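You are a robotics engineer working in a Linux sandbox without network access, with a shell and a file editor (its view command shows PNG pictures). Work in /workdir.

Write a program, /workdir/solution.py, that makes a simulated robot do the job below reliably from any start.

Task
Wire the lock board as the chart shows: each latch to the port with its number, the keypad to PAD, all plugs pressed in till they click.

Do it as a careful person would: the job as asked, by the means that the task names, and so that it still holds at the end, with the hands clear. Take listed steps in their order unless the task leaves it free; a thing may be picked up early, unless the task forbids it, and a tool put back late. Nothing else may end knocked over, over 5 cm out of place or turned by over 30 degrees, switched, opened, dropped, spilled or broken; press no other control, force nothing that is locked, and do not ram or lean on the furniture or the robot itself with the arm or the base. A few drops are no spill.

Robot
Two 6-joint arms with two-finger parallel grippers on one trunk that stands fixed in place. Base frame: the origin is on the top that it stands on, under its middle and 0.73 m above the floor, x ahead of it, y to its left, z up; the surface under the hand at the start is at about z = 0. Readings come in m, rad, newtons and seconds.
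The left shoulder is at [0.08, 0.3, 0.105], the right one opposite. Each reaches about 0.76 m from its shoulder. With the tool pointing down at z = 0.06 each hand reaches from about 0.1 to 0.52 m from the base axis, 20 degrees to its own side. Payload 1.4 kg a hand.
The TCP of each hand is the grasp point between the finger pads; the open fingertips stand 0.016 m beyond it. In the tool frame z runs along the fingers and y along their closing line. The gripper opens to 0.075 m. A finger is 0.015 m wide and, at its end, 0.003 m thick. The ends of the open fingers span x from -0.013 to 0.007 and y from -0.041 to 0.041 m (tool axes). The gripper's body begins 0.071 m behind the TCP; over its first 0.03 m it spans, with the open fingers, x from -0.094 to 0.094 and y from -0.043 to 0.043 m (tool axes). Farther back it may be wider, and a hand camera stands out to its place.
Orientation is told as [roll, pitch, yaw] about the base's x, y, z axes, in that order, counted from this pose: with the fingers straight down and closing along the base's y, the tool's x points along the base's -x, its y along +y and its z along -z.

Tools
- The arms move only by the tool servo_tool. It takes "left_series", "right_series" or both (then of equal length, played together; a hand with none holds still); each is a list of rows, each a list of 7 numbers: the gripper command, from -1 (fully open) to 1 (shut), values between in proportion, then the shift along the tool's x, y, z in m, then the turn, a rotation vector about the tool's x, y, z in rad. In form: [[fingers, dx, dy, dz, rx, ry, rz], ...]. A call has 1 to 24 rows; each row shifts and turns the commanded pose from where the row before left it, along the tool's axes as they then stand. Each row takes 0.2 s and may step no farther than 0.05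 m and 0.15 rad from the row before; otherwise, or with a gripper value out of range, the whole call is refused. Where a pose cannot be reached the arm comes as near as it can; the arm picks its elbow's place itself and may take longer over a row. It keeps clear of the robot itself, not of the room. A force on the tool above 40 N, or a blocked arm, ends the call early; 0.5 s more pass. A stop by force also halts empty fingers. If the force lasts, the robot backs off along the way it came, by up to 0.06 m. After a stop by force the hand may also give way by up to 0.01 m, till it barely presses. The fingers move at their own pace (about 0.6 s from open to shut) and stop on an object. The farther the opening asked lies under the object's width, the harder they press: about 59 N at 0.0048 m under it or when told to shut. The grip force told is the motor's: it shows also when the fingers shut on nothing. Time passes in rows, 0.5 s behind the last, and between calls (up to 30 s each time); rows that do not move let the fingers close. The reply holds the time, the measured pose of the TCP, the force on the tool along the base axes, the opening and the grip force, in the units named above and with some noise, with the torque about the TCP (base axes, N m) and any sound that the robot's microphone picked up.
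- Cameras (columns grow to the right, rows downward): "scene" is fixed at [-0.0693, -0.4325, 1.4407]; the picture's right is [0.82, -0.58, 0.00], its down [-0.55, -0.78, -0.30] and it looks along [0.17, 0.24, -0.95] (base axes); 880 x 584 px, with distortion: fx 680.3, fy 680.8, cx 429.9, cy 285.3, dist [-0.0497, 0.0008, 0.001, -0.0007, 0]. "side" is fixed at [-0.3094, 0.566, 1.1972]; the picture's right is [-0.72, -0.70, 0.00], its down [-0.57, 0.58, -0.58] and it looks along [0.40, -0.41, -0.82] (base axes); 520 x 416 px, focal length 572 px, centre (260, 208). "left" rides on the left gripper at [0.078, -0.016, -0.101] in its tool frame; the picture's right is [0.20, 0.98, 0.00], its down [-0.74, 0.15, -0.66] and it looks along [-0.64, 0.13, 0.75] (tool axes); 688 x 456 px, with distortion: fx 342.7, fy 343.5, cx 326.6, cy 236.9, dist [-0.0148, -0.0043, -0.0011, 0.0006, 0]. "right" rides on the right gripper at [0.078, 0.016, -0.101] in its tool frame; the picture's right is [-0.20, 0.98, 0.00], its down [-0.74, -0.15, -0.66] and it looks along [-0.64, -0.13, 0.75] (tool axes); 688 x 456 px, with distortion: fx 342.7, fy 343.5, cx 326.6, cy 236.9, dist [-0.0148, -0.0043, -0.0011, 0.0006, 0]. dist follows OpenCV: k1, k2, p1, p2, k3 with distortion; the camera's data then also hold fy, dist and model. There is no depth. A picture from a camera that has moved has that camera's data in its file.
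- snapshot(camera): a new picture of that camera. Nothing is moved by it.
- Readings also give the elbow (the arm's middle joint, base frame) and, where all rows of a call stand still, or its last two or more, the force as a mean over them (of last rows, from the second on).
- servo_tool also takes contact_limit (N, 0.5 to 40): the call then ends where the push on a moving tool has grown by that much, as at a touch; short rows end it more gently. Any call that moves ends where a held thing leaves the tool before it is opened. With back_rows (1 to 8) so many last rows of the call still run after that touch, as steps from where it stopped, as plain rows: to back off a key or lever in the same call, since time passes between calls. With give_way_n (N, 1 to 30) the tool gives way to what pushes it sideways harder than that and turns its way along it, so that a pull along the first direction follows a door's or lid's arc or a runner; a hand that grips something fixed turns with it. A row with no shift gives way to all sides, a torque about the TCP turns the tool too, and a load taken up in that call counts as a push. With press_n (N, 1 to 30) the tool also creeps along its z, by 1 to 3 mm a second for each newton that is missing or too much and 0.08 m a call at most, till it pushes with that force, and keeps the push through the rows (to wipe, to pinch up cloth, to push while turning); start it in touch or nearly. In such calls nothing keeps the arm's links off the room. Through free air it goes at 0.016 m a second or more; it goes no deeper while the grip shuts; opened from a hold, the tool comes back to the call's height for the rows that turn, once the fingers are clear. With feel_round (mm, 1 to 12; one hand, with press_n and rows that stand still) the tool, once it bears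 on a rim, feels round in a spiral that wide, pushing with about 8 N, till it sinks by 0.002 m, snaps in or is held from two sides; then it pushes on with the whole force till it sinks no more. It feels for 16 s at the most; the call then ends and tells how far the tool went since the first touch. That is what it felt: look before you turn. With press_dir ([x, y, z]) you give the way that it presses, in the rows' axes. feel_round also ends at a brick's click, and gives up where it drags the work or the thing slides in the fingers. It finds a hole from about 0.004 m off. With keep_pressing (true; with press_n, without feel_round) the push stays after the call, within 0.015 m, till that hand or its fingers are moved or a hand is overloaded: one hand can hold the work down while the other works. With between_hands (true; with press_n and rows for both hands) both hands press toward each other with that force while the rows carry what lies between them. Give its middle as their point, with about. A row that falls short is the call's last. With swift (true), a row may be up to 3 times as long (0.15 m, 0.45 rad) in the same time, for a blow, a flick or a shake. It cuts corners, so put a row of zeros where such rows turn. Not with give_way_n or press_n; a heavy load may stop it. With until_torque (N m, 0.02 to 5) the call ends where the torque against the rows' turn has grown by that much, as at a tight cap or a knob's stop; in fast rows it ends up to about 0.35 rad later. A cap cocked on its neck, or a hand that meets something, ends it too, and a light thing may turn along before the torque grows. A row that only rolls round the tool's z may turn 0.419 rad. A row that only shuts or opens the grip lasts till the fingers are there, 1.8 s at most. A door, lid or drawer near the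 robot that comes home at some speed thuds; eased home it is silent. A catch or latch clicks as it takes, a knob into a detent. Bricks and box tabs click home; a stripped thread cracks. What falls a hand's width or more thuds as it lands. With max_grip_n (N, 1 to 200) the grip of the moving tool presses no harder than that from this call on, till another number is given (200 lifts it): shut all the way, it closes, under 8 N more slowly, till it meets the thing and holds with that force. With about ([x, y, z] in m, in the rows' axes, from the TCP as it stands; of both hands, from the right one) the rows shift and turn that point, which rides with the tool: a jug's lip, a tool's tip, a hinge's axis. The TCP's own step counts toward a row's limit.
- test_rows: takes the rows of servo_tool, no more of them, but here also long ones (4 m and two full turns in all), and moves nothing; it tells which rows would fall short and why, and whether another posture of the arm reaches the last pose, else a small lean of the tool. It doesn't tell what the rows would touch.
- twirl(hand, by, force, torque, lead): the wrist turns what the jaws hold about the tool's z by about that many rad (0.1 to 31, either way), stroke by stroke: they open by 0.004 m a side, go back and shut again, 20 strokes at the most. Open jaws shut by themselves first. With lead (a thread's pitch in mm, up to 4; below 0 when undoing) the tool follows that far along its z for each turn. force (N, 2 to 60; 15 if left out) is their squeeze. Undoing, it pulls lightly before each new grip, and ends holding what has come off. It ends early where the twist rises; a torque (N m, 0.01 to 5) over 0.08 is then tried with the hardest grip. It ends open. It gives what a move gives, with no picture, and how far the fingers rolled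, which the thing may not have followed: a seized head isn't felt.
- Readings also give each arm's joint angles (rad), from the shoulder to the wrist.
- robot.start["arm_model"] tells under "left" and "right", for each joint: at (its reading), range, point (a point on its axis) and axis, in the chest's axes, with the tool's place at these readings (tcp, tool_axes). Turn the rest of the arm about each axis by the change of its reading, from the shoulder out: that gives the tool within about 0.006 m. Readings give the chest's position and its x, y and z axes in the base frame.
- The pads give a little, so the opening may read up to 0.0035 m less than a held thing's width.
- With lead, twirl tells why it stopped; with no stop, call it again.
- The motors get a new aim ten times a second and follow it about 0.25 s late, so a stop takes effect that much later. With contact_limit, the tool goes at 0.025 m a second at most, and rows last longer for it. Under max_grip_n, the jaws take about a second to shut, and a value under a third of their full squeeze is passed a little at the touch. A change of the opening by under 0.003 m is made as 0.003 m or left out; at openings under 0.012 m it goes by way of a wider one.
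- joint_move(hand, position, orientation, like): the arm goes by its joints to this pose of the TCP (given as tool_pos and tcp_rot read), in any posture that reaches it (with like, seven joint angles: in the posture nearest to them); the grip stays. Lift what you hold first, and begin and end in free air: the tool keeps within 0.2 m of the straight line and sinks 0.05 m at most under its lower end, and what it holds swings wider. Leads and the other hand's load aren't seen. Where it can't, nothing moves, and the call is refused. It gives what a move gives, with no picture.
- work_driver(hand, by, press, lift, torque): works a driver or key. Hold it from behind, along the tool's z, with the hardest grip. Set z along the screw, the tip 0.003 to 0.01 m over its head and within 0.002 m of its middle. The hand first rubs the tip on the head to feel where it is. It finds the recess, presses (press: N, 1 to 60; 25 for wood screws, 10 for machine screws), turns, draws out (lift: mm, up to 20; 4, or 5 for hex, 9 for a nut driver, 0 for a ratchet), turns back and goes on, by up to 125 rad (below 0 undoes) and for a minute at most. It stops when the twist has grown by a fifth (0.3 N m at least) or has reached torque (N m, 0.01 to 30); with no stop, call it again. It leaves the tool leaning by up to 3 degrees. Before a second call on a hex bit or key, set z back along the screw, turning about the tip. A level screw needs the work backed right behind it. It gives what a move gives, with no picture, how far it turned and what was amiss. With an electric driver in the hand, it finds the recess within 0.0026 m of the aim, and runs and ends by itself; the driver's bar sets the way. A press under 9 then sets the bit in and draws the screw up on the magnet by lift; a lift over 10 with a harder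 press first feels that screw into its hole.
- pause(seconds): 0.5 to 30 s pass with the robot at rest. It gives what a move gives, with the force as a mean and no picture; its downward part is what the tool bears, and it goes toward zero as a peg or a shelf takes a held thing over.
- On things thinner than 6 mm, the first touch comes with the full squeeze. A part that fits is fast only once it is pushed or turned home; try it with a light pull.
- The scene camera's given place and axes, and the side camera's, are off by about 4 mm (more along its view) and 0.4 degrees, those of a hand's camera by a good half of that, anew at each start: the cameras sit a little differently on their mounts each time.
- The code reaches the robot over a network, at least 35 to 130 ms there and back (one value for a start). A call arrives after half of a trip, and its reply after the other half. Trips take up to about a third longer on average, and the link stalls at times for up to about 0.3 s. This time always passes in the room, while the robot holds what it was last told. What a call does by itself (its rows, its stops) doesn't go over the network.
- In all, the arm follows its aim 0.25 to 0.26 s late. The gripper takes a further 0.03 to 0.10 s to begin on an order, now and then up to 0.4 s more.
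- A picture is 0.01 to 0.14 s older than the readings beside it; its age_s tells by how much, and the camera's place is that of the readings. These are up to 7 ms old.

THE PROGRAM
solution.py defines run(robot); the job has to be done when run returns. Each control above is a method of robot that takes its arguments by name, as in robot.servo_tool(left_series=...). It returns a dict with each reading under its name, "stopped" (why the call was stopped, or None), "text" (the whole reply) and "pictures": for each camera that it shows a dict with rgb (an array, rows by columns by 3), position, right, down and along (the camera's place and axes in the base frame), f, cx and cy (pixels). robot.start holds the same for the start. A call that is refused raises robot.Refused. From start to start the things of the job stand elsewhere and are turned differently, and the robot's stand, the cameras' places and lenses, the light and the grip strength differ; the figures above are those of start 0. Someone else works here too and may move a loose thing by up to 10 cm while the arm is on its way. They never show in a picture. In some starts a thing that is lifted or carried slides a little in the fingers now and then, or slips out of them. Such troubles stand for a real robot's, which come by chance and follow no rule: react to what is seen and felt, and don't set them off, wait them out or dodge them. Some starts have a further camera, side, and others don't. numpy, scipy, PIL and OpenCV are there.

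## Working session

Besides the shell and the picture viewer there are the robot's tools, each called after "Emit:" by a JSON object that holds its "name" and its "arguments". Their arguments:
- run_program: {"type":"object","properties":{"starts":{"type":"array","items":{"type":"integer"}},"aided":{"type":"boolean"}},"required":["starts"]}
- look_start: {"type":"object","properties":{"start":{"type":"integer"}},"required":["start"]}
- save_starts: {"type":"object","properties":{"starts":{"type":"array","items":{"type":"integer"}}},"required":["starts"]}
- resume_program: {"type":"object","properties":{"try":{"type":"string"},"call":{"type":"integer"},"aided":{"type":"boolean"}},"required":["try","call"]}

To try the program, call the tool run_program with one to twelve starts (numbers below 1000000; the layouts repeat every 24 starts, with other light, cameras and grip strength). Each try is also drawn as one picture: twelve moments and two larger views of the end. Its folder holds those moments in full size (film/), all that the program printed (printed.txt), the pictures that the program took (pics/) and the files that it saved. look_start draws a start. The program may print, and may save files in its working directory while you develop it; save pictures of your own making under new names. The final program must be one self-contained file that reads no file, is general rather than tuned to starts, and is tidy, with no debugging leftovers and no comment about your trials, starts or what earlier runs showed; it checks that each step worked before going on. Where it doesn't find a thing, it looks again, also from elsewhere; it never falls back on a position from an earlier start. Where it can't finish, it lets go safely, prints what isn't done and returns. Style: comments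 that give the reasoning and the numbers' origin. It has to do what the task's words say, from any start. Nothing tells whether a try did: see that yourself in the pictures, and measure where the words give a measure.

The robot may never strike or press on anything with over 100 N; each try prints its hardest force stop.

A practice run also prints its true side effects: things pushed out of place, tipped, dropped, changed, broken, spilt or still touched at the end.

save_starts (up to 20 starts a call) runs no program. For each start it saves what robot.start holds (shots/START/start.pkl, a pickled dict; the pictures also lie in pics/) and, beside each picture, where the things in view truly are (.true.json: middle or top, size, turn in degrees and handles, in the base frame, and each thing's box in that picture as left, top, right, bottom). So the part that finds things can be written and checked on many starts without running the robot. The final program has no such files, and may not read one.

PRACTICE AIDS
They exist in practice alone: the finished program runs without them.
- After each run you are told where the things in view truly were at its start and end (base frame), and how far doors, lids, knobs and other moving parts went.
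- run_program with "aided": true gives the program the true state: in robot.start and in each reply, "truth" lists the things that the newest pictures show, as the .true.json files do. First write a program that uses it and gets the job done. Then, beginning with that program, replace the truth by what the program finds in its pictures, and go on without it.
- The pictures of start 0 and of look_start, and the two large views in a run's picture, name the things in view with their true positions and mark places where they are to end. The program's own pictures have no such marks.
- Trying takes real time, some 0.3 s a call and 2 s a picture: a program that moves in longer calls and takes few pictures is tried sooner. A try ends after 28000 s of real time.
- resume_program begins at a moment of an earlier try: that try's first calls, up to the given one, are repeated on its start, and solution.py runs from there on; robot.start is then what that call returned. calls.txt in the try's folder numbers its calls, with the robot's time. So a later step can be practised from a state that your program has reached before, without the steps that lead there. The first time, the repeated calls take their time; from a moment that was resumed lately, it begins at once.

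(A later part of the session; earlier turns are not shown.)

```bash
cd /workdir; sed -n 520,610p src/70_job.py; cat src/90_run.py; cat src/50_room.py
```

```text
            self.go(arm, joints[0], 0.39)
            arm.wait(8)                         # till the lead stops swinging
            arm.ramp(joints[1:], [4, 4])
            height = LOW
        self.insert(arm, socket, held, facing, height)
        seated = Plug(kind, (tool_axes(facing), planner.hole + SHAPE[kind].half[2] * UP))
        seated.trail, seated.source = -heading(facing), planner.source
        self.room.seated[socket], self.room.failed, self.taken_from = seated, [], None
        self.release(arm)

    # -- the work as a whole

    def inspect(self):
        """Look at the seated plugs, and strike off those that three looks do not find home."""
        for arm in self.arms.values():
            arm.heard = ""
        unseen = list(self.room.seated)
        while unseen:
            socket, earlier = unseen[0], []
            while socket in unseen and len(earlier) < 3:
                places = np.array([self.room.seated[other].place for other in unseen])
                near = np.linalg.norm(places - places[0], axis=1) < (0.01 if earlier else 0.17)
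                view = self.look_at(around(*places[near]), earlier)
                if view is None:
                    raise Setback(f"no hand can look at {socket}")
                unseen = [other for other in unseen if not stands(view, self.room.seated[other])]
            if socket in unseen:
                print("The plug has come out of", socket)
                unseen.remove(socket)
                del self.room.seated[socket]

    def rest(self):
        if self.active:
            self.park(self.active)
        self.active = None

    def put_back(self):
        """Bring a plug that the hand still holds down to where it was taken."""
        arm, pose, self.taken_from = self.active, self.taken_from, None
        if pose:
            self.spots += [(kind, pose[0]) for kind in SHAPE]
        if pose and arm.opening > 0.005:
            arm.wait(max_grip_n=200)
            self.travel(arm, backed(pose, 0.055), LOW)
            arm.move(backed(pose, 0.02))

    def attempt(self, step, *args):
        """Do a step. If anything goes wrong in it, free the hand, so that the work can go on."""
        try:
            step(*args)
        except Exception as why:
            print("Setback:", why)
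            self.recover()

    def recover(self):
        if self.active:
            self.room.failed.append(self.active.pose)
            for step in (self.put_back, lambda: self.release(self.active)):
                with contextlib.suppress(Setback, self.robot.Refused):
                    step()

    def next_step(self):
        """Kind of lead, socket, and the socket for its other end; a begun lead goes first."""
        seated = self.room.seated
        for kind, a, b in sorted(WIRING, key=lambda lead: not any(end in seated for end in lead[1:])):
            # A lead that will not go in by one end is begun by the other.
            for socket, other in sorted(((a, b), (b, a)), key=lambda ends: self.tries[ends[0]] // 4):
                if socket not in seated:
                    return kind, socket, other
        return None

    def work(self):
        """Wire lead after lead until a last look finds all plugs home, or a socket has had its tries."""
        inspected = False
        while True:
            step = self.next_step()
            if any("pop" in arm.heard for arm in self.arms.values()) or not step and not inspected:
                self.attempt(self.inspect)
                inspected = True
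            elif step and self.tries[step[1]] < TRIES:
                self.tries[step[1]] += 1
                self.attempt(self.connect, *step)
                inspected = False
            else:
                break
        self.attempt(self.rest)
def run(robot):
    job = Job(robot)
    try:
        job.prepare()
    except Setback as why:
        print("Nothing is wired:", why)
        return
    job.work()
    missing = [socket for socket in SOCKETS if socket not in job.room.seated]
    print("Not done: no plug is home in " + ", ".join(missing) if missing else "All plugs have clicked home.")
# ---------------------------------------------------------------------------
# What the hand has to keep clear of
# ---------------------------------------------------------------------------

def finger_balls():
    """One finger as balls (x, y, z, radius), with its pad in the plane y = 0."""
    balls = []
    for z in np.array([12.7, 6, -1, -8, -16, -27, -40, -55]) / 1000:
        x0, x1, y0, y1 = (np.interp(-z, -FINGER[:, 0], FINGER[:, k]) for k in range(1, 5))
        r = (y1 - y0) / 2
        balls += [[x, y0 + r, z, r] for x in np.linspace(x0 + r, x1 - r, int((x1 - x0) / 0.011) + 2)]
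    return np.array(balls)


FINGER_BALLS = finger_balls()
# The gripper's body, its motor and the camera, in tool axes, from the robot's data and pictures.
BODY_BALLS = np.array([[x, y, -0.086, 0.016] for x in (-0.08, -0.055, -0.03, -0.003) for y in (-0.029, 0, 0.029)]
                      + [[-0.044, 0, -0.13, 0.04], [0.085, 0.012, -0.108, 0.026], [0.085, -0.012, -0.108, 0.026]])
# The camera pole and the arms' feet and columns, as wide as test_rows keeps the hand off them.
TRUNK_BALLS = np.array([[0, 0, 0.01, 0.065]] + [[0, 0, z, 0.03] for z in np.arange(0.06, 0.5, 0.04)]
                       + [[0.06, s * y, z, r] for s in (1, -1) for y, z, r in (
                           (0.3, 0.105, 0.066), (0.3, 0.05, 0.058), (0.23, 0, 0.058), (0.3, 0, 0.058), (0.37, 0, 0.058))])
HANG = np.array([-0.04, 0.0, -0.04])      # where a held lead's cord turns downward from the leaning hand
CHART_LEAN, CHART_FOOT, CHART_WIDTH = np.radians(30), 128.0, 410.0
# Boxes on the plate and beside it, with the level of their tops (mm over the bench). The keypad
# counts as 5 mm higher, for its keys; the last one is the neighbour's station.
BOXES = np.array([(0, 0, 2000, 2000, 0), (*PLATE_BOX, 3), (*BOARD_BOX, 18), (*KEYPAD_BOX, 23)]
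                 + [(*box, 18) for box in LATCH_BOX.values()]
                 + [(x, 207 * np.sign(y), 9, 5, 18) for x, y in LATCH.values()] + [(0, 1470, 2000, 1000, 110)], float)


def arm_balls(arm, q, opening):
    """Hand and links as balls in the base frame. The farther from the fingertips, the less well
    their place is known, so they grow by 6 % of that distance."""
    finger = FINGER_BALLS + [0, opening / 2, 0, 0]
    hand = np.vstack([finger, finger * [1, -1, 1, 1], BODY_BALLS])
    hand[:, 3] += 0.06 * np.maximum(0.0127 - hand[:, 2], 0)
    p, R = arm.true_pose(q)
    hand[:, :3] = hand[:, :3] @ R.T + p
    shoulder, elbow, pitch, yaw = forward(arm.hand, q)[2]
    links = np.vstack([np.linspace(shoulder, elbow, 5)[3:], np.linspace(elbow, pitch, 5)[1:], yaw])
    return np.vstack([hand, np.c_[links, np.full(len(links), 0.055)]])


def thinned(hand, joints):
    """Of closely spaced waypoints, those that make one servo row each."""
    poses = [forward(hand, q)[:2] for q in joints]
    kept, (last_p, last_R) = [], poses[0]
    for q, pose, (p, R) in zip(joints[1:], poses[1:], poses[2:]):
        if norm(p - last_p) > 0.043 or norm(rot_vector(last_R.T @ R)) > 0.14:
            kept.append(q)
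            last_p, last_R = pose
    return kept + [joints[-1]]


def plug_balls(plug):
    return np.array([[*(plug.place + z * plug.nose), r]
                     for z, r in ((0.016, 0.003), (0.006, 0.008), (-0.006, 0.008), (-0.019, 0.004))])


def find_chart(views, plate):
    """The chart's span along the plate's y (mm), from its two green columns; else all it could take."""
    z, y = np.mgrid[30:200:5.0, -450:451:5.0]
    face = plate.point(CHART_FOOT + 15 + z * np.tan(CHART_LEAN), y, z - 1000 * TOP)
    rgb = np.array([view.sample(view.balanced(), face) for view in views])
    green = np.any((rgb[..., 1] - rgb[..., 0]) / (rgb[..., 1] + 10) > 0.25, 0).mean(0)
    middles = np.arange(-150, 151, 5)
    score = [min(green[np.abs(y[0] - middle - side) < 45].mean() for side in (-135, 135)) for middle in middles]
    middle, doubt = (middles[np.argmax(score)], 20) if max(score) > 0.25 else (0, 110)
    return middle - CHART_WIDTH / 2 - doubt, middle + CHART_WIDTH / 2 + doubt


class Room:
    def __init__(self, plate, arms):
        self.plate, self.arms = plate, arms
        self.chart = -315.0, 315.0
        self.seated = {}                        # the plugs that have clicked, by socket
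        self.loose = []                         # the other plugs, as last seen
        self.failed = []                        # tool poses at which the step in hand went wrong

    def on_bench(self, place):
        """Whether a place belongs to this work: within the arms' reach, off chart and neighbour."""
        x, y, _ = self.plate.local(place)
        return (min(norm(place - arm_base(hand)) for hand in SIDE) < 0.66 and place[0] > 0 and y < 470
                and not (x > CHART_FOOT + 25 and self.chart[0] + 20 < y < self.chart[1] - 20))

    def seems_seated(self, plug):
        """Whether a plug that was seen is one of the seated ones. From afar these seem up to 25 mm off."""
        return any(norm(plug.place - other.place) < (0.03 if plug.nose[2] < -0.85 else 0.015)
                   for other in self.seated.values() if other.kind == plug.kind)

    def ground_at(self, place):
        """The level on which a plug there would rest: that of a box if it is well over one, else the bench's."""
        inside = np.all(np.abs(self.plate.local(place)[:2] - BOXES[:, :2]) < BOXES[:, 2:4] - 4, axis=1)
        return TOP if BOXES[inside, 4].max(initial=0) > 10 else 0.0

    def obstacles(self, arm, target=None, now=False):
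        """Balls for the trunk, all plugs but `target`, and the other arm: as it is now, or parked."""
        other = self.arms["left" if arm.hand == "right" else "right"]
        limb = arm_balls(other, other.q if now else self.rest(other), FULL_OPENING)[2 * len(FINGER_BALLS) - 10:]
        balls = [TRUNK_BALLS, limb + [0, 0, 0, 0.02]]
        for plug in [*self.seated.values(), *self.loose]:
            if target is None or norm(plug.place - target.place) > 0.013:
                balls.append(plug_balls(plug))
        return np.vstack(balls)

    def gap(self, arm, q, opening, obstacles):
        """The least distance between the arm at these joint angles and the room."""
        balls = arm_balls(arm, q, opening)
        x, y, z = self.plate.local(balls[:, :3]).T[:, :, None] + np.array([0, 0, 1000 * TOP])[:, None, None]
        beyond = np.array([np.abs(x - BOXES[:, 0]) - BOXES[:, 2], np.abs(y - BOXES[:, 1]) - BOXES[:, 3], z - BOXES[:, 4]])
        boxes = np.linalg.norm(np.maximum(beyond, 0), axis=0) + np.minimum(beyond.max(0), 0)
        before = (CHART_FOOT - x) * np.cos(CHART_LEAN) + z * np.sin(CHART_LEAN)
        chart = np.max([before, self.chart[0] - y, y - self.chart[1]], 0)
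        others = cdist(balls[:, :3], obstacles[:, :3]) - obstacles[:, 3]
        return (np.hstack([boxes / 1000, chart / 1000, others]).min(1) - balls[:, 3]).min()

    def strain(self, arm, poses, opening, obstacles):
        """A cost that grows near the joints' ends, the room and poses that failed; inf if it can't be."""
        joints = [arm.joints_for(*pose, rounds=1) for pose in poses]
        margin = min(map(joint_margin, joints))
        if margin < 0.03:
            return np.inf
        gap = min(self.gap(arm, q, opening, obstacles) for q in joints)
        alike = sum(np.exp(-(norm(p - poses[0][0]) / 0.05) ** 2 - 2 * (3 - np.trace(R.T @ poses[0][1])))
                    for p, R in self.failed)
        return np.inf if gap < -0.001 else 0.15 / margin + np.exp(-gap / 0.004) + 3 * alike

    def route(self, arm, goal, height):
        """Joint waypoints to `goal` and the least gap along them.

        They lie on a line in joint space, but the shoulder leans back as far as it takes to
        pass at `height` and clear of things.
        """
        obstacles = self.obstacles(arm, now=True)
        ends = [arm.true_pose(q)[0] for q in (arm.q, goal)]
        length = norm(ends[1] - ends[0]) + 0.04 * np.abs(goal - arm.q)[4:].max()
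        n = int(max(length / 0.012, norm(goal - arm.q) / 0.05)) + 1
        joints, least = [], np.inf
        for share in np.arange(1, n) / n:
            line = arm.q + (goal - arm.q) * share
            level = min(height, ends[0][2] + 1.5 * length * share, ends[1][2] + 1.5 * length * (1 - share))
            leaning = [q for q in line - np.outer(np.arange(0, 0.8, 0.025), np.eye(7)[1]) if outreach(q) > 0.08]
            q = next((q for q in leaning if (arm.true_pose(q)[0][2] >= level or q is leaning[-1])
                      and self.gap(arm, q, arm.opening, obstacles) > 0.008), line)
            if q is line:
                least = min(least, self.gap(arm, line, arm.opening, obstacles))
            joints.append(q)
        return thinned(arm.hand, [arm.q, *joints, goal]), least

    @staticmethod
    def raised(arm, height):
        """Joint angles with the TCP straight over its place; the hand leans outward as far as that takes."""
        p, R = arm.pose
        axis = np.cross(p - arm_base(arm.hand), UP)
        options = [arm.joints_for(np.r_[p[:2], max(p[2], height)], rot(lean * axis / norm(axis)) @ R)
                   for lean in np.arange(0, 0.9, 0.1)]
        return next((q for q in options if joint_margin(q) > 0), arm.q)

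    def rest(self, arm):
        """Joint angles with the arm drawn in, high, and turned 80 degrees away from the plate."""
        x, y, _ = self.plate.origin - arm_base(arm.hand)
        away = np.arctan2(y, x) + SIDE[arm.hand] * np.radians(80)
        return inverse(arm.hand, arm_base(arm.hand) + 0.24 * heading(away) + 0.11 * UP,
                       tool_axes(away + np.pi, np.radians(-35)))

    def viewpoint(self, arm, points, earlier=()):
        """Cost, pose and line of sight for a look at the points, unlike the `earlier` lines of sight."""
        # The line of sight through the middle of the picture's upper half, clear of the fingers.
        sight = np.array([-0.39, 0.08 * SIDE[arm.hand], 0.917])
        target = (np.min(points, 0) + np.max(points, 0)) / 2
        obstacles, best = self.obstacles(arm), (np.inf, None, None)
        for facing, tilt, far in itertools.product(range(0, 360, 30), range(-30, 46, 15), (0.25, 0.3, 0.35)):
            R = tool_axes(np.radians(facing), np.radians(tilt))
            ray = R @ sight
            camera = target - far * ray
            p = camera - R @ arm.mount[1]
            q = inverse(arm.hand, p, R)
            if joint_margin(q) > 0:
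                # Best from near by and from above, but with the fingers over the arching cords.
                hidden = 1 - arm.open_view.seen_from((R @ arm.mount[0], camera)).shows(points).mean()
                cost = (8 * far + 4 * (1 + ray[2]) + 6 * hidden + 30 * max(0.16 - p[2], 0) + 0.6 * norm(q - arm.q)
                        + sum(4 * np.exp(-norm(ray - other) / 0.3) for other in earlier))
                if cost < best[0]:
                    cost += self.strain(arm, [(p, R)], FULL_OPENING, obstacles)
                    best = min(best, (cost, (p, R), ray), key=first)
        return best

    def open_ground(self):
        """Places round board and latches, and how far each is from boxes, chart, plugs and wired cords."""
        x, y = np.mgrid[-260:90:20, -330:331:20]
        outside = (x < -130) | (np.abs(y) > 210)
        x, y = x[outside, None], y[outside, None]
        beyond = np.array([np.abs(x - BOXES[2:, 0]) - BOXES[2:, 2], np.abs(y - BOXES[2:, 1]) - BOXES[2:, 3]])
        edges = np.linalg.norm(np.maximum(beyond, 0), axis=0) + np.minimum(beyond.max(0), 0)
        # The hand needs 30 mm more room before the chart than a finger does.
        chart = np.max([CHART_FOOT - x, self.chart[0] - y, y - self.chart[1]], 0) - 30
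        places = self.plate.point(x[:, 0], y[:, 0], np.full(len(x), -16))
        taken = [plug.place for plug in [*self.seated.values(), *self.loose]] + [
            place for _, a, b in WIRING if a in self.seated and b in self.seated
            for place in np.linspace(self.seated[a].place, self.seated[b].place, 6)]
        return places, np.hstack([edges / 1000, chart / 1000, cdist(places, np.reshape(taken, (-1, 3))) - 0.01]).min(1)

    def detour(self, start, by, goal):
        """How much longer a cord gets on seated plugs that it may catch, if its end goes to `goal` by way of `by`."""
        swept = np.float32([start, by, goal])[:, :2].copy()
        return max([norm(plug.place - start) + norm(goal - plug.place) - norm(goal - start) for plug in self.seated.values()
                    if cv2.pointPolygonTest(swept, plug.place[:2].tolist(), True) > -0.03], default=0.0)

    def hanging(self, arm, place, levels):
        """Joint angles that hang a held lead over `place` from each of the levels; None if there are none.

        The hand has to lean outward to get so high. It rolls so that the cord leaves it sideways.
        """
        x, y, _ = place - arm_base(arm.hand)
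        obstacles, options = self.obstacles(arm), []
        for lean, roll in itertools.product(np.radians(range(45, 91, 5)), (1.7, -1.7)):
            R = tool_axes(np.arctan2(y, x) + np.pi, -lean) @ rot_z(roll)
            poses = [(np.r_[(place - R @ HANG)[:2], level], R) for level in levels]
            cost = self.strain(arm, poses, 0.015, obstacles)
            if cost < np.inf:
                joints = [arm.joints_for(*pose) for pose in poses]
                options.append((cost + 2 * lean + 0.3 * norm(joints[0] - arm.q), joints))
        return min(options, key=first)[1] if options else None
```

```bash
cd /workdir; cat src/30_plug.py src/35_fingers.py
```

```text
# ---------------------------------------------------------------------------
# Plugs in pictures
# ---------------------------------------------------------------------------
# A pose is a pair (axes, place). A plug's own axes: z toward its nose, y across its wider side,
# origin in the middle of its body.

CORNERS = np.array([[a, b, c] for a in (-1, 1) for b in (-1, 1) for c in (-1, 1)], float)


def ring(radius, z):
    a = np.arange(12) * np.pi / 6
    return np.c_[radius * np.cos(a), radius * np.sin(a), np.full(12, z)]


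class PlugShape:
    """Body, strain relief, the cord's first bit and the nose as convex parts; sizes in mm."""

    def __init__(self, half, rounding, sleeve, nose):
        self.half, rounding, sleeve, nose = (np.array(v) / 1000 for v in (half, rounding, sleeve, nose))
        end = self.half[2]
        self.tip = end + nose[2]
        bulges = [b / norm(b) for b in (CORNERS[1:] + 1)]
        self.body = np.vstack([CORNERS * (self.half - rounding * (1 - b)) for b in bulges])
        self.sleeve = np.vstack([ring(sleeve[0], -end), ring(sleeve[1], -end - sleeve[3])])
        self.cord = np.vstack([ring(sleeve[2], -end - sleeve[3]), ring(sleeve[2], -end - sleeve[3] - 0.005)])
        self.nose = CORNERS * [nose[0], nose[1], nose[2] / 2] + [0, 0, end + nose[2] / 2]


SHAPE = {"red": PlugShape((7.0, 7.5, 13.0), 1.7, (4.3, 2.5, 1.75, 9.4), (2.4, 2.4, 9)),
         "blue": PlugShape((7.0, 7.5, 13.0), 1.7, (4.3, 2.5, 1.75, 9.4), (4, 6, 12))}
# Blur and glare let a plug's colour end this many pixels inside its outline, give or take.
SHRINK = 0.35, 0.2


def lying(x, y, yaw, z):
    """Pose of a plug that lies flat with its nose toward the heading `yaw`."""
    nose = heading(yaw)
    return np.array([UP, np.cross(nose, UP), nose]).T, np.array([x, y, z])


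def placed(points, pose):
    return points @ pose[0].T + pose[1]


def outline_of(view, points, pose):
    return hull(view.project(placed(points, pose)))


def outline_points(view, shape, pose):
    """The plug's own points that draw its coloured outline, one a pixel, and their normals."""
    parts = shape.body, shape.sleeve, shape.cord
    pixels = [view.project(placed(part, pose)) for part in parts]
    order = [cv2.convexHull(p.astype(np.float32), returnPoints=False)[:, 0] for p in pixels]
    nose = outline_of(view, shape.nose, pose)
    points, normals = [], []
    for k, part in enumerate(parts):
        corners = pixels[k][order[k]]
        edge = np.roll(corners, -1, 0) - corners
        length = np.linalg.norm(edge, axis=1) + 1e-9
        s = np.arange(0, min(length.sum(), 400))
        i = np.searchsorted(np.cumsum(length), s)
        share = ((s - np.cumsum(length)[i]) / length[i] + 1)[:, None]
        at, normal = corners[i] + share * edge[i], np.c_[edge[i, 1], -edge[i, 0]] / length[i, None]
        keep = np.min([outside(pixels[j][order[j]], at + 1.5 * normal) for j in range(3) if j != k], 0) > 0.4
        keep &= np.min([outside(pixels[j][order[j]], at) for j in range(3) if j != k], 0) > 0.4
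        # Near the nose its face may or may not show, and the cord goes on beyond its first bit.
        point = part[order[k]][i] * (1 - share) + part[np.roll(order[k], -1)][i] * share
        keep &= point[:, 2] > shape.cord[:, 2].min() + 1e-4
        if pose[0][:, 2] @ (view.t - pose[1]) > shape.half[2]:
            keep &= outside(nose, at) > 1.5
        points.append(point[keep])
        normals.append(normal[keep])
    return np.vstack(points), np.vstack(normals)


def colour_edges(view, kind, pixels, normals, reach):
    """How far along the normals the colour ends, within `reach`, and where it clearly does."""
    steps = np.arange(-reach - 2.5, reach + 2.6, 0.5)
    at = (pixels[:, None] + normals[:, None] * steps[:, None]).astype(np.float32)
    rgb = cv2.remap(view.balanced(), at, None, cv2.INTER_LINEAR, borderMode=cv2.BORDER_REPLICATE)
    smooth = (rgb[:, :-2] + rgb[:, 1:-1] + rgb[:, 2:]) / 3
    inner, outer = smooth[:, :-8], smooth[:, 8:]
    share = colour_share(inner, kind)
    ends = (colour_share(outer, kind) < 0.2) & ((share > 0.3) | (share > 0.08) & (outer.sum(2) > 2 * inner.sum(2)))
    level = np.log(rgb + 8)
    steep = np.linalg.norm(level[:, 3:-7] - level[:, 7:-3], axis=2) * ends
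    n, i = np.arange(len(pixels)), steep.argmax(1)
    inner, outer = inner[n, i], outer[n, i]
    # The area under the blurred step tells where a sharp one would stand; blur mixes light,
    # which is the grey level to the power 2.2.
    contrast = inner ** 2.2 - outer ** 2.2
    across = rgb[n[:, None], i[:, None] + np.arange(1, 10)] ** 2.2 - outer[:, None] ** 2.2
    area = np.clip((across * contrast[:, None]).sum(2) / ((contrast ** 2).sum(1)[:, None] + 1), -0.2, 1.2).sum(1)
    offset = steps[i + 1] - 0.25 + 0.5 * area
    return offset, (steep[n, i] > 0.12) & (np.linalg.norm(inner - outer, axis=1) > 10) & (np.abs(offset) < reach + 0.5)


def plug_edges(view, kind, pose, reach):
    """Outline points, the pixels where they are seen and their normals; and how many were sought."""
    points, normals = outline_points(view, SHAPE[kind], pose)
    pixels = view.project(placed(points, pose))
    free = view.free_at(pixels) & view.free_at(pixels - 2 * normals)
    if not free.any():
        return points[:0], pixels[:0], normals[:0], 0
    points, pixels, normals = points[free], pixels[free], normals[free]
    offset, found = colour_edges(view, kind, pixels, normals, reach)
    return points[found], (pixels + normals * offset[:, None])[found], normals[found], len(points)


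def fit_plug(view, kind, pose_of, x0, spread, start=None, also=lambda pose: []):
    """Fit pose_of(x) to the plug's outline; `also` adds misfits in units of their noise.

    Also gives the share of the outline that agrees.
    """
    x = np.r_[x0 if start is None else start, SHRINK[0]]
    for reach in (4, 2.5, 1.5):
        points, pixels, normals, sought = plug_edges(view, kind, pose_of(x[:-1]), reach)
        if len(points) < 12:
            return x[:-1], 0.0

        def off_edges(x):
            return ((view.project(placed(points, pose_of(x[:-1]))) - pixels) * normals).sum(1) - x[-1]

        # Neighbouring points err alike, so it takes nine of them to make one measurement.
        scale = 0.3 * reach
        x = robust_fit(lambda x: np.r_[off_edges(x), np.repeat(also(pose_of(x[:-1])), 9) * scale],
                       np.r_[x0, SHRINK[0]], np.r_[spread, SHRINK[1]] / 3, scale, x, 3)
    return x[:-1], np.exp(-0.5 * (off_edges(x) / 0.7) ** 2).sum() / sought


def cover(view, kind, axes, places):
    """For many poses at once: coloured less uncoloured area under the plug, in square pixels."""
    half, mask = SHAPE[kind].half, view.colour(kind)
    to_camera = np.einsum("nij,ni->nj", axes, view.t - places)
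    far = np.linalg.norm(to_camera, axis=1, keepdims=True)
    to_camera /= far
    grid = np.array([[1, a, b] for a in (-0.75, -0.25, 0.25, 0.75) for b in (-0.75, -0.25, 0.25, 0.75)])
    points, areas = [], []
    for k in range(3):                          # the three faces that are turned to the camera
        points.append(np.roll(grid, k, 1) * half * np.where(np.arange(3) == k, np.sign(to_camera), 1)[:, None])
        areas.append(np.abs(to_camera[:, k:k + 1]) * np.full(16, half.prod() / half[k] / 4))
    # Strain relief and cord count double, the nose against the colour: they tell the ends apart.
    z = np.array([-16, -19, -22, -26, -30, 17, 20]) / 1000
    area = 2 * np.array([22, 19, 16, 13, 13, -8, -8]) * 1e-6
    end_on = np.abs(to_camera[:, 2:])
    side_on = np.sqrt(1 - end_on ** 2)
    points.append(np.broadcast_to(z[:, None] * UP, (len(axes), len(z), 3)))
    areas.append(area * side_on * ((np.abs(z) - half[2]) * side_on > half[0] * end_on))
    world = np.concatenate(points, 1) @ axes.transpose(0, 2, 1) + places[:, None]
    return (view.sample(mask, world) * np.hstack(areas)).sum(1) * (view.f / far[:, 0]) ** 2


class Held:
    """A plug between the pads: its place in the tool frame, and its nose's angle from the fingers'
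    direction toward the camera's side. `across` tells that the pads span its wider side."""

    def __init__(self, kind, across, place, angle):
        self.kind, self.across, self.place, self.angle = kind, across, np.array(place, float), angle
        self.pose = rot_y(angle) @ rot_z(0 if across else np.pi / 2), self.place
        self.tip = placed(SHAPE[kind].tip * UP, self.pose)

    def at(self, place, angle):
        return Held(self.kind, self.across, place, angle)


def fit_held(view, guess, shift, turn):
    """The fit's quality and the plug, within that shift and turn of the guess; the view is in tool axes."""
    def pose_of(x):
        return guess.at(x[:3], x[3]).pose

    x0, steps = np.r_[guess.place * [1, 0, 1], guess.angle], np.linspace(-1, 1, 11)
    grid = x0 + np.array([[a * shift, 0, b * shift, c * turn] for c in steps for a in steps for b in steps])
    axes = Rotation.from_euler("y", grid[:, 3]).as_matrix()
    score = cover(view, guess.kind, axes, grid[:, :3]).reshape(len(steps), -1)
    starts = grid.reshape(len(steps), -1, 4)
    x, quality = max((fit_plug(view, guess.kind, pose_of, x0, [shift, 0.0006, shift, turn], start[k])
                      for start, k in zip(starts, score.argmax(1))), key=lambda fit: fit[1])
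    return quality, guess.at(x[:3], x[3])


def attitudes():
    """Axes for every way a plug may stand, nose down first; its body is all but square."""
    return np.array([rot_z(2 * np.pi * k / n) @ rot_y(np.pi - np.radians(tilt)) @ rot_z(np.radians(roll))
                     for tilt, n in ((0, 1), (18, 6), (36, 12), (54, 16), (72, 20), (90, 24), (112, 16))
                     for k in range(n) for roll in (0, 30, 60)])


ATTITUDES = attitudes()
FLAT = np.array([lying(0, 0, yaw, 0)[0] for yaw in np.arange(32) * np.pi / 16])


class Plug:
    """A plug as seen: its pose, the share of its outline that agreed, and the level of the ground under it."""

    def __init__(self, kind, pose, quality=1.0, ground=0.0):
        self.kind, self.axes, self.place, self.quality, self.ground = kind, pose[0], pose[1], quality, ground
        self.pose, self.nose = pose, pose[0][:, 2]
        self.flat = abs(self.nose[2]) < 0.15


def lowest(kind, pose):
    return placed(np.vstack([SHAPE[kind].body, SHAPE[kind].nose]), pose)[:, 2].min()


def refine_plug(view, kind, pose, flat, ground):
    """The plug near a guessed pose. One that lies flat can only turn about the vertical."""
    ray = pose[1] - view.t
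    far = norm(ray)
    frame = np.linalg.svd(ray[None])[2].T

    def pose_of(x):
        return rot(x[3:]) @ pose[0], pose[1] + frame @ x[:3]

    # Most plugs rest on the ground; the plate adds 3 mm to the bench.
    lean = 0.03 if flat else 0.7
    x, quality = fit_plug(view, kind, pose_of, np.zeros(6), [0.1 * far, 0.02, 0.02, lean, lean, 0.7],
                          also=lambda pose: [(lowest(kind, pose) - ground - 0.001) / 0.003])
    # A plug that is largely hidden fits too easily.
    shown = view.shows(placed(np.vstack([SHAPE[kind].body, SHAPE[kind].sleeve]), pose_of(x))).mean()
    return Plug(kind, pose_of(x), quality * min(1.0, shown / 0.85), ground)


def either_side(view, plug):
    """The plug as it is or rolled by a quarter, whichever fits better; its sides differ by 1 mm only."""
    fits = [refine_plug(view, plug.kind, (plug.axes @ rot_z(roll), plug.place), plug.flat, plug.ground)
            for roll in (0, np.pi / 2)]
    return max(fits, key=lambda fit: fit.quality + 0.02 * (fit is fits[0]))


def stands(view, plug):
    """Whether an upright plug's colour fills its place, and it is not raised by the 6 mm of its click."""
    def pose_of(x):
        return plug.axes @ rot_z(x[0]), plug.place + x[1] * UP

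    x, quality = fit_plug(view, plug.kind, pose_of, np.zeros(2), [0.3, 0.012])
    core = np.array([CORNERS * SHAPE[plug.kind].half * [a, a, b] for a in (0.1, 0.5) for b in (0.2, 0.6)])
    filled = view.sample(view.colour(plug.kind), placed(core, plug.pose)).mean()
    # A cord of the other colour may cross it; then its outline has to make up for that.
    return filled > -0.2 and x[1] < 0.0035 if quality > 0.45 else filled > 0.55


def are_mates(a, b):
    """Whether two plugs lie as those of an untouched lead do: level, parallel, 48 mm side by side."""
    between = b.place - a.place
    return (a.flat and b.flat and a.nose @ b.nose > 0.97 and abs(norm(between) - 0.048) < 0.006
            and abs(between @ a.nose) < 0.007)


def plug_at(view, kind, place, ground):
    """The plug that best explains the coloured patch round the line of sight to `place`."""
    shifts = np.array([[a, b] for a in (-1, 0, 1) for b in (-1, 0, 1)]) @ view.R[:, :2].T * 0.003
    best = None
    for axes in (FLAT, ATTITUDES):
        score = cover(view, kind, np.repeat(axes, 9, 0), place + np.tile(shifts, (len(axes), 1))).reshape(-1, 9)
        left = score.max(1)
        for _ in range(1 if axes is FLAT else 4):
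            k = left.argmax()
            plug = refine_plug(view, kind, (axes[k], place + shifts[score[k].argmax()]), axes is FLAT, ground)
            # Lying flat is by far the likeliest, so another attitude must fit clearly better.
            if best is None or plug.quality > best.quality + 0.05 * best.flat:
                best = plug
            left[axes[:, :, 2] @ axes[k, :, 2] > 0.93] = -np.inf
        if best.quality > 0.82:
            break
    return either_side(view, best)


def plugs_in(view, kind, wanted, ground_at, height):
    """The plugs in a picture, sought where the colour is as thick as one at about that height over the ground."""
    depth = cv2.distanceTransform((view.colour(kind) > 0.2).astype(np.uint8), cv2.DIST_L2, 5)
    rows, cols = np.nonzero((depth >= cv2.dilate(depth, np.ones((7, 7)))) & (depth > 2.5))
    tried, found = [], []
    for k in np.argsort(-depth[rows, cols]):
        ray = view.rays([cols[k], rows[k]])[0]
        ground = ground_at(view.t + ray * (TOP + height - view.t[2]) / min(ray[2], -1e-6))
        far = (ground + height - view.t[2]) / min(ray[2], -1e-6)
        place = view.t + far * ray
        # A body is 5 to 10 mm from its middle to its outline, a cord 2 mm.
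        if (ray[2] > -0.3 or not 0.0045 < depth[rows[k], cols[k]] * far / view.f < 0.015 or not wanted(place)
                or any(norm(place - other) < 0.012 for other in tried)):
            continue
        tried.append(place)
        plug = plug_at(view, kind, place, ground)
        if plug.quality > 0.4:
            found.append(plug)
    found.sort(key=lambda plug: -plug.quality)
    return [plug for k, plug in enumerate(found) if all(norm(plug.place - o.place) > 0.012 for o in found[:k])]
# ---------------------------------------------------------------------------
# The fingers in the hand's own picture
# ---------------------------------------------------------------------------

# A finger's cross-sections (z, x from, x to, y from, y to; y from its pad), fitted to its outline.
FINGER = np.array([[14.2, -5.5, 6.4, 0.0, 2.9],
                   [-12.9, -29.4, 6.7, 0.8, 7.5],
                   [-61.8, -62.4, 7.0, 4.3, 27.8]]) / 1000


def finger_parts(opening):
    return [np.array([[x, s * (opening / 2 + y), z]
                      for z, *xs, y0, y1 in FINGER[k:k + 2] for x in xs for y in (y0, y1)])
            for s in (1, -1) for k in (0, 1)]


def camera_mount(hand):
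    """The hand camera's nominal axes and place in the tool frame, from the robot's data."""
    s = SIDE[hand]
    along = np.array([-0.6428, 0.1332 * s, 0.7544])
    right = np.array([0.2029 * s, 0.9792, 0.0])
    along /= norm(along)
    right -= along * (right @ along)
    right /= norm(right)
    return np.array([right, np.cross(along, right), along]).T, np.array([0.0782, -0.0162 * s, -0.1013])


def finger_outlines(view, mount, opening):
    return [hull(view.project(part, mount)) for part in finger_parts(opening)]


def measure_mount(view, mount, opening):
    """The camera's true place on the hand, from the dark fingers' outline; None if unclear."""
    grey = cv2.GaussianBlur(view.rgb.astype(np.float32).max(2), (0, 0), 0.6)
    R, place = mount
    for reach in (14, 5, 2):
        outlines = finger_outlines(view, (R, place), opening)
        points, normals = (np.vstack(a) for a in zip(*(along_outline(o, 2.0, 1.0) for o in outlines)))
        # The model is good for the fingers' front halves, which lie above the picture's lower third.
        keep = (np.min([outside(o, points + normals) for o in outlines], 0) > 0.5) & (points[:, 1] < 290)
        steps = np.arange(-reach - 3, reach + 3.1, 0.5)
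        across, edges = profiles(grey, points[keep], normals[keep], steps), []
        # The fingers' grey level goes with the exposure, and their lit faces are lighter than the rest.
        lit = 1.4 * np.median(across.min(1)) + 25
        for point, normal, v in zip(points[keep], normals[keep], across):
            rise = np.where(v[:-4] < lit, np.log(v[4:] + 5) - np.log(v[:-4] + 5), 0)
            i = rise[3:-4].argmax() + 5
            if v[i + 5] > 1.45 * v[i - 5] + 10:
                dark = 1 - np.clip((v[i - 4:i + 5] - v[i - 5]) / (v[i + 5] - v[i - 5]), 0, 1)
                edges.append(point + normal * (steps[i - 4] - 0.25 + 0.5 * dark.sum()))
        if len(edges) < 100:
            return None

        def misfit(place):
            return np.min([outside(o, np.array(edges)) for o in finger_outlines(view, (R, place), opening)], 0)

        place = robust_fit(misfit, mount[1], [0.003] * 3, 0.25 * reach, place)
    return place if np.median(np.abs(misfit(place))) < 0.6 else None
```

```bash
cd /workdir; cat src/40_arm.py src/60_plan.py
```

```text
# ---------------------------------------------------------------------------
# An arm that learns where it truly is
# ---------------------------------------------------------------------------

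# How far each joint trails its command while it moves (rad), and how stiff it is (N m / rad);
# both fitted to the joints' readings against their commands.
FRICTION = np.array([0.0045, 0.012, 0.0, 0.007, 0.010, 0.008, 0.008])
STIFFNESS = np.array([80, 80, np.inf, 80, 20, 20, 20])
SPRING = 300                              # N/m: about what these come to at the fingertips
# The unknowns between readings and truth, with their spread: six joint offsets, the give of
# shoulder and elbow with reach, the plate's place, and a small rest (shift, turn) that holds
# only near the pose where it was seen.
ERROR_SPREAD = np.array([0.03, 0.02, 0.02, 0.04, 0.04, 0.05, 0.03, 0.03, 0.012, 0.012, 0.001,
                         0.001, 0.001, 0.001, 0.005, 0.005, 0.005])
LOCAL = slice(11, 17)
FULL_OPENING = 0.075


class Setback(Exception):
    """A step did not work out; the job goes on from what is then seen."""


class Arm:
    def __init__(self, robot, hand):
        self.robot, self.hand = robot, hand
        self.mount, self.mount_measured = camera_mount(hand), False
        self.error, self.cov = np.zeros(len(ERROR_SPREAD)), np.diag(ERROR_SPREAD ** 2)
        self.grip = -1.0
        self.heard = ""
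        self.q = None
        self.read(robot.start)
        self.command = self.q                   # the joint angles last commanded
        self.open_view = self.masked(robot.start["pictures"][hand])     # what the open fingers leave free

    # -- where the hand is

    def read(self, reply):
        h = self.hand
        R = Rotation.from_euler("xyz", reply[h + "_tcp_rot"]).as_matrix() @ TOOL_DOWN
        # The pose is read more finely than the joints.
        q = inverse(h, np.array(reply[h + "_tool_pos"]), R)
        coarse = np.array(reply[h + "_joint angles"])
        q = q if q is not None and np.abs(q - coarse).max() < 0.02 else coarse
        if self.q is not None:
            kept = np.ones(len(self.error))
            kept[LOCAL] = np.exp(-norm(q - self.q) / 0.6)
            self.error *= kept
            self.cov = self.cov * np.outer(kept, kept) + np.diag((1 - kept ** 2) * ERROR_SPREAD ** 2)
        self.q = q
        self.opening = reply[h + "_grip_width"]
        self.span = self.opening + reply[h + "_grasp_force"] / 59000     # the pads give by 1 mm for 59 N
        self.heard += str(reply.get("heard", ""))
        self.reply = reply
        return reply

    def true_pose(self, q, error=None):
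        error = self.error if error is None else error
        _, _, (shoulder, elbow, _, wrist) = forward(self.hand, q)
        offset = np.array([*error[:2], 0.0, *error[2:6]])
        offset[1] += error[6] * (np.hypot(*(wrist - shoulder)[:2]) - 0.3)
        offset[3] += error[7] * (np.hypot(*(wrist - elbow)[:2]) - 0.25)
        p, R, _ = forward(self.hand, q + offset)
        return p + error[8:11] + error[11:14], rot(error[14:17]) @ R

    @property
    def pose(self):
        return self.true_pose(self.q)

    def at(self, point):
        """Where a point that rides with the tool is."""
        p, R = self.pose
        return p + R @ point

    def joints_for(self, p, R, rounds=3):
        """The readings at which the tool truly has this pose; None if the arm is too short."""
        aim_p, aim_R = p, R
        for _ in range(rounds):
            q = inverse(self.hand, aim_p, aim_R)
            if q is None:
                return None
            got_p, got_R = self.true_pose(q)
            aim_p, aim_R = aim_p + p - got_p, R @ got_R.T @ aim_R
        return inverse(self.hand, aim_p, aim_R)

    def camera_pose(self, error=None):
        p, R = self.true_pose(self.q, error)
        return R @ self.mount[0], p + R @ self.mount[1]

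    def filtered(self, misfit, noise, loose):
        """The error and its covariance after a measurement; misfits beyond `loose` fade out."""
        x, prior = self.error.copy(), np.linalg.inv(self.cov)
        for scale in (8 * loose, 4 * loose, 2 * loose, loose, loose):
            e, J = misfit(x), slope(misfit, x, 1e-4)
            w = 1 / (noise ** 2 * (1 + (e / scale) ** 2) ** 2)
            information = prior + J.T @ (J * w[:, None])
            x -= np.linalg.solve(information, J.T @ (w * e) + prior @ (x - self.error))
        return x, np.linalg.inv(information)

    def picture(self):
        return self.masked(self.robot.snapshot(camera=self.hand)["pictures"][self.hand])

    def masked(self, picture):
        """The picture as a View from the camera's true place, with the hand's own parts masked."""
        if not self.mount_measured and self.opening > 0.03:
            place = measure_mount(View(picture), self.mount, self.opening)
            if place is not None:
                self.mount, self.mount_measured = (self.mount[0], place), True
        view = View(picture).seen_from(self.camera_pose())
        for polygon in finger_outlines(view, self.mount, self.opening):
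            cv2.fillConvexPoly(view.free, np.round(polygon).astype(np.int32), 0.0)
        view.free[355:] = 0                     # the gripper's rails fill the picture's foot
        return view

    def sight_plate(self, view, plate):
        """Correct the arm's error by the plate's landmarks; gives how many of them agree."""
        def centre(error):
            p, R = self.true_pose(self.q, error)
            return p + R[:, 2] * max(p[2], 0.0)

        if view.shows([plate.point(x, y) for x, y, _, _ in MARKS]).sum() < 3:
            return 0
        J = slope(centre, self.error, 1e-4)
        doubt = 1000 * np.sqrt(np.trace(J @ self.cov @ J.T))
        error, cov, agree = self.error, self.cov, 0
        if doubt > 8:
            _, seen = search_plate(view, plate.origin, (0.07, 0.07), plate.yaw)
            points, pixels = seen.marks_in(view, 9.0)
            points = plate.point(*seen.local(points).T)
        else:
            points, pixels = plate.marks_in(view, 3 * doubt + 3)
        for final in (False, True):
            if len(points) < 3:
                agree = 0
                break

            def misfit(x):
                return (view.project(points, self.camera_pose(x)) - pixels).ravel()

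            error, cov = self.filtered(misfit, 0.3, 1.5)
            agree = int((np.linalg.norm(misfit(error).reshape(-1, 2), axis=1) < 1.2).sum())
            if not final:
                view.R, view.t = self.camera_pose(error)
                points, pixels = plate.marks_in(view, 2.4)
        if agree >= (3 if doubt <= 8 else 7):
            self.error, self.cov = error, cov
        else:
            agree = 0
        view.R, view.t = self.camera_pose()
        return agree

    # -- moving

    def send(self, joints, **options):
        """Command these joint angles in turn, in rows within the servo's limits."""
        rows = []
        last_p, last_R, _ = forward(self.hand, self.command)
        for q in np.clip(joints, Q_LOW + 0.002, Q_HIGH - 0.002):
            p, R, _ = forward(self.hand, q)
            turn = rot_vector(last_R.T @ R)
            n = int(max(norm(p - last_p) / 0.049, norm(turn) / 0.148)) + 1
            rows += [[float(v) for v in (self.grip, *(last_R @ rot(turn * k / n)).T @ (p - last_p) / n, *turn / n)]
                     for k in range(n)]
            last_p, last_R, self.command = p, R, q
        for i in range(0, len(rows), 24):
            try:
                reply = self.read(self.robot.servo_tool(**{self.hand + "_series": rows[i:i + 24]}, **options))
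                stopped, short = reply["stopped"], "out of reach" in reply["text"]
            except self.robot.Refused as why:
                stopped, short = why, False
            if stopped or short:
                missed = norm(self.command - self.q) > 0.1 or i + 24 < len(rows)
                self.rebase()
                if stopped or missed:
                    raise Setback(f"the {self.hand} arm was stopped: {stopped or 'out of reach'}")

    def rebase(self):
        """Make the commanded pose known again, by a joint move to where the arm is."""
        self.command = np.clip(self.q, Q_LOW + 0.01, Q_HIGH - 0.01)
        p, R, _ = forward(self.hand, self.command)
        angles = Rotation.from_matrix(R @ TOOL_DOWN).as_euler("xyz")
        self.read(self.robot.joint_move(hand=self.hand, position=p.tolist(), orientation=angles.tolist(),
                                        like=self.command.tolist()))

    def open_to(self, width):
        """The fingers' opening from the next move on; 0 shuts them."""
        self.grip = 1 - 2 * width / FULL_OPENING

    def wait(self, rows=1, **options):
        self.send([self.command] * rows, **options)

    def check_reach(self, joints):
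        if min(map(joint_margin, joints)) < -0.05:
            raise Setback(f"the {self.hand} arm does not reach")

    def through(self, joints, **options):
        """Follow joint waypoints, each joint led by its friction so that it arrives."""
        self.check_reach(joints)
        commands, last, lead = [], self.q, np.clip(self.command - self.q, -2.5 * FRICTION, 2.5 * FRICTION)
        for q in joints:
            way, moving = np.sign(q - last), np.abs(q - last) > 0.0012
            # A joint that already pulls the right way keeps the lead that it has shown to need.
            lead = np.where(moving, way * np.where(way * lead > 0.7 * FRICTION, way * lead, FRICTION), lead)
            last = np.where(moving, q, last)
            commands.append(q + lead)
        self.send(commands, **options)

    def move(self, *poses, step=0.03, **options):
        """Go in straight lines through `poses`, by `step` in a row at most."""
        joints, (last_p, last_R) = [], self.pose
        for p, R in poses:
            turn = rot_vector(R @ last_R.T)
            n = int(max(norm(p - last_p) / step, norm(turn) / 0.125)) + 1
            joints += [self.joints_for(last_p + (p - last_p) * k / n, rot(turn * k / n) @ last_R)
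                       for k in range(1, n + 1)]
            last_p, last_R = p, R
        self.through(joints, **options)

    def settle(self, pose, point, tolerance, tries):
        """Nudge the joints until the tool's `point` is within the tolerance of its aim."""
        for _ in range(tries):
            if norm((pose[0] + pose[1] @ point - self.at(point)) * [1, 1, 0.6]) < tolerance:
                break
            self.move(pose)

    def spring(self, q, point, force):
        """How far beyond `q` the soft joints have to be commanded for `point` to push with `force`."""
        def place(q):
            p, R, _ = forward(self.hand, q)
            return p + R @ point

        return force @ slope(place, q, 1e-4) / STIFFNESS

    def bear(self, poses, point, force, rows=2):
        """Go through poses at which `point` pushes with `force`."""
        joints = [self.joints_for(*pose) for pose in poses]
        self.check_reach(joints)
        lead = self.spring(joints[-1], point, force) + FRICTION * np.tanh((joints[-1] - self.q) / 0.002)
        self.ramp([q + lead for q in joints], [rows] * len(joints))

    def ramp(self, stops, rows):
        self.send([q for a, b, n in zip([self.command, *stops], stops, rows) for q in np.linspace(a, b, n + 1)[1:]])

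    def land(self, q, descent, point):
        """Lift `point` and stand it down with 3.5 N about where the joint angles `q` put it.

        `descent` is the joints' way for the last 14 mm down. Every joint comes from the same side
        each time, from beyond its play of 0.01 rad, so the point misses by the same each time.
        """
        way = np.where(descent < 0, -1, 1) * (FRICTION > 0)
        lead, run_up = way * FRICTION, way * np.maximum(np.abs(descent), 0.015)
        over = q - 0.3 * descent + lead
        self.ramp([self.q - 0.7 * descent - lead, q - run_up - lead, over, over, q + 0.2 * descent + lead,
                   q + 0.2 * descent + lead + self.spring(q, point, -3.5 * UP)], [2, 2, 3, 1, 2, 1])
# ---------------------------------------------------------------------------
# Choosing how to take a plug, turn it in the fingers and push it home
# ---------------------------------------------------------------------------
# A plug lies level but goes in upright, and the hand can't lean by the 90 degrees between. So
# it is held lightly and its nose is pushed against the side of a box, which turns it upright.

GRIP = np.array([-0.001, 0.0, 0.0105])    # the middle of the pads' hold, about which a plug turns
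PICK_OPENINGS = 0.032, 0.023              # 9 mm to spare on each side of a plug, or 4 where it is tight
RELEASE_OPENING = 0.028
ANGLES = np.radians([15, 25, 5, 35, -5])  # angles to turn a plug to; the camera sees the nose best from 15 on


def wall_spots():
    """Places on the sides of board and latches (mm) with room before them, and the way into each."""
    spots = [(-104, y, 0) for y in (-40, 0, 40)] + [(x, 70 * s, -90 * s) for x in (-80, -25, 25) for s in (1, -1)]
    for n, (x, y) in LATCH.items():
        s = np.sign(y)
        spots += [(x + dx, 202 * s, -90 * s) for dx in (-17.5, 17.5) if (n, dx) != (6, -17.5)]
        spots += [(x + dx, 132 * s, 90 * s) for dx in (-14, 14)]
    return spots + [(-124, 150, 0), (-124, 185, 0), (88, 180, 180), (88, -180, 180)]


def held_at(kind, across, angle, shallow=0.0):
    """As a plug is best taken: by its middle, or 4 mm behind that if it has far to turn and slide."""
    ahead = np.interp(abs(angle - ANGLES[0]), np.radians([20, 45]), [-0.001, 0.004])
    return Held(kind, across, GRIP + [ahead * np.sin(angle), 0, min(ahead, 0) * np.cos(angle) + shallow], angle)


def turned(held, angle):
    """A plug after a turn between the pads; the push that turns it also slides it by 10 mm a radian."""
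    by = angle - held.angle
    return held.at(GRIP + rot_y(by) @ (held.place - GRIP) + 0.01 * by * rot_y(angle)[:, 0], angle)


def turn_risk(held):
    """A cost for turning a plug on. The less of it the pads cover, the sooner it is pushed out; 150 mm2 hold well."""
    pad = np.array([[x, z] for z, *xs, _, _ in FINGER[:2] for x in xs])
    body = placed(SHAPE[held.kind].body, held.pose)[:, ::2]
    area, _ = cv2.intersectConvexConvex(*(np.float32(hull(1000 * side)) for side in (pad, body)))
    return (150 / (area + 1)) ** 3


def upright_pose(held, facing, place):
    """The tool's pose that stands the plug upright with its tip at `place`."""
    R = tool_axes(facing, -held.angle)
    return place - R @ held.tip, R


def shifted(pose, by):
    return pose[0] + by, pose[1]


def backed(pose, by):
    return pose[0] - by * pose[1][:, 2], pose[1]


class Grasp:
    def __init__(self, plug, axes, held, opening):
        self.plug, self.axes, self.held, self.opening = plug, axes, held, opening

    def pose(self, plug):
        return plug.place - self.axes @ self.held.place, self.axes

    def suits(self, plug):
        """Whether a new sight of the plug differs from the one planned for by no more than its noise."""
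        return norm(plug.place - self.plug.place) < 0.007 and plug.nose @ self.plug.nose > 0.985


class Turn:
    """Turning a held plug to `angle` by pushing its nose toward the heading `way` against a wall."""

    def __init__(self, held, angle, spot, way):
        self.held, self.angle, self.spot, self.way = held, angle, spot, heading(way)
        self.sense = 1 if held.angle > angle else -1
        self.facing = way if self.sense > 0 else way + np.pi
        # The nose ends 5 degrees short of upright, and starts at most 52 from it, or it would
        # rather slide back between the pads than turn.
        last = self.sense * np.radians(5) - angle
        self.tilts = self.sense * min(self.sense * last, np.radians(52) - self.sense * held.angle), last

    def tilt(self, held):
        """The hand keeps its tilt for the first quarter of the turn, where the nose has the least leverage."""
        return np.interp((held.angle - self.held.angle) / (self.angle - self.held.angle), [0.25, 1], self.tilts)

    def pose(self, held, aim, gap=0.0):
        """The tool's pose that sets the plug with its nose `gap` before the wall, for a step to `aim`."""
        R, shape = tool_axes(self.facing, self.tilt(held)), SHAPE[held.kind]
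        nose = (placed(shape.nose, held.pose) - held.tip) @ R.T
        # The nose starts 2.5 mm over the foot of the 15 mm wall. Near upright only the nose may lie
        # under the wall's top: a push on the body has half the leverage, and slides the plug out.
        spare = np.interp(abs(aim.angle + self.tilt(aim)), np.radians([15, 35]), [-0.0015, 0.004])
        depth = min(0.0125 + nose[:, 2].min(), shape.tip - shape.half[2] + spare)
        return self.spot - depth * UP - ((nose @ self.way).max() + gap) * self.way - R @ held.tip, R


class Planner:
    """The cheapest ways in which one arm can bring a plug from near `source` into a socket."""

    def __init__(self, room, arm, kind, socket, source):
        self.room, self.arm, self.kind, self.source = room, arm, kind, source
        self.hole = room.plate.point(*SOCKETS[socket])
        self.obstacles = room.obstacles(arm)
        self.known = {}

    def insertion(self, held):
        """Cost and facing."""
        if not np.radians(-15) < held.angle < np.radians(45):
            return np.inf, None
        # A red plug is round. A blue one's wider side has to lie along the plate's x.
        facings = range(0, 360, 15) if self.kind == "red" else (90, 270) if held.across else (0, 180)
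        best = np.inf, None
        for facing in self.room.plate.yaw + np.radians(facings):
            pose = upright_pose(held, facing, self.hole - 0.009 * UP)
            # The cord leaves the hand on the side away from the camera, best toward where it came from.
            trail = (self.source - self.hole) @ heading(facing) / norm(self.source - self.hole)
            cost = ((held.angle - ANGLES[0]) / np.radians(20)) ** 2 + 0.3 * (1 + trail)
            if cost < best[0]:
                cost += self.room.strain(self.arm, [pose, shifted(pose, 0.04 * UP)], RELEASE_OPENING, self.obstacles)
                best = min(best, (cost, facing), key=first)
        return best

    def turn(self, held, angle, bound):
        """Cost and Turn, if there is one under the bound."""
        plate, best = self.room.plate, (bound, None)
        anywhere = 1 + turn_risk(held) + abs(angle - held.angle) / 0.6
        for (x, y, way), skew in itertools.product(wall_spots(), (0, -20, 20)):
            spot = plate.point(x, y)
            detour = norm(spot - self.source) + norm(self.hole - spot) - norm(self.hole - self.source)
            cost = anywhere + 8 * detour + abs(skew) / 25
            if cost < best[0]:
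                turn = Turn(held, angle, spot, plate.yaw + np.radians(way + skew))
                start, end = turn.pose(held, held, 0.006), turned(held, angle)
                poses = [start, turn.pose(end, end), shifted(start, 0.035 * UP)]
                cost += self.room.strain(self.arm, poses, 0.015, self.obstacles)
                best = min(best, (cost, turn), key=first)
        return best if best[1] else (np.inf, None)

    def way(self, held):
        """Cost, and the Turn that is best made before the plug is pushed in, if any."""
        best = self.insertion(held)[0], None
        for angle in ANGLES[np.abs(ANGLES - held.angle) > np.radians(15)]:
            key = "insertion", angle, held.across
                self.known[key] = self.insertion(held_at(self.kind, held.across, angle))[0]
            more, turn = self.turn(held, angle, best[0] - self.known[key])
            best = min(best, (self.known[key] + more, turn), key=first)
        return best

    def grasp(self, plug, bound=np.inf, near=None):
        """Cost and Grasp, with what follows it counted in; best with the tool's axes like `near`."""
        options = []
        for quarter, angle, roll, skew in itertools.product(range(4), range(-95, 116, 10), (0, -14, 14), range(-28, 29, 14)):
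            # The pads square up a plug that they meet a little rolled or askew.
            R = plug.axes @ rot_z(np.radians(90 * quarter + roll)) @ rot_y(-np.radians(angle)) @ rot_z(np.radians(skew))
            if R[2, 2] < -0.6:
                cost = abs(roll) / 8 + abs(skew) / 14 + (max(abs(angle) - 65, 0) / 25) ** 2 + (1 + R[2, 2])
                # With its cord toward the camera a plug turns less surely, and the cord may hide it.
                cost += 2.5 * (angle < -30)
                if near is not None:
                    cost += 3 * (3 - np.trace(near.T @ R)) + 2 * np.sqrt(max(3 - np.trace(near.T @ R), 0))
                # The farther a plug has to turn, the more it slides, and the deeper it is best held.
                depths = ((-0.002, -0.7), (0, 0), (0.003, 2.5)) if abs(angle) > 70 else ((0, 0), (0.003, 1.5))
                options += [(cost + more + 1.2 * tight, R, angle, quarter % 2 == 0, shallow, tight)
                            for shallow, more in depths for tight in range(1 + (abs(skew) < 20))]
        obstacles, best = self.room.obstacles(self.arm, plug), (bound, None)
        # A plug that seems sunk in the bench shows that the arm is higher than it is thought to be.
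        sunk = max(0.0, -lowest(plug.kind, plug.pose)) * UP
        for cost, R, angle, across, shallow, tight in sorted(options, key=first):
            if cost >= best[0]:
                break
            held = held_at(plug.kind, across or plug.kind == "red", np.radians(angle), shallow)
            pose, key = (plug.place - R @ held.place, R), ("way", angle, held.across)
            if cost + self.known.get(key, 0) < best[0]:
                cost += self.room.strain(self.arm, [shifted(pose, sunk), backed(pose, 0.055)], PICK_OPENINGS[tight], obstacles)
                if cost < best[0]:
                        self.known[key] = self.way(held_at(plug.kind, held.across, held.angle))[0]
                    best = min(best, (cost + self.known[key], Grasp(plug, R, held, PICK_OPENINGS[tight])), key=first)
        return best if best[1] else (np.inf, None)
```

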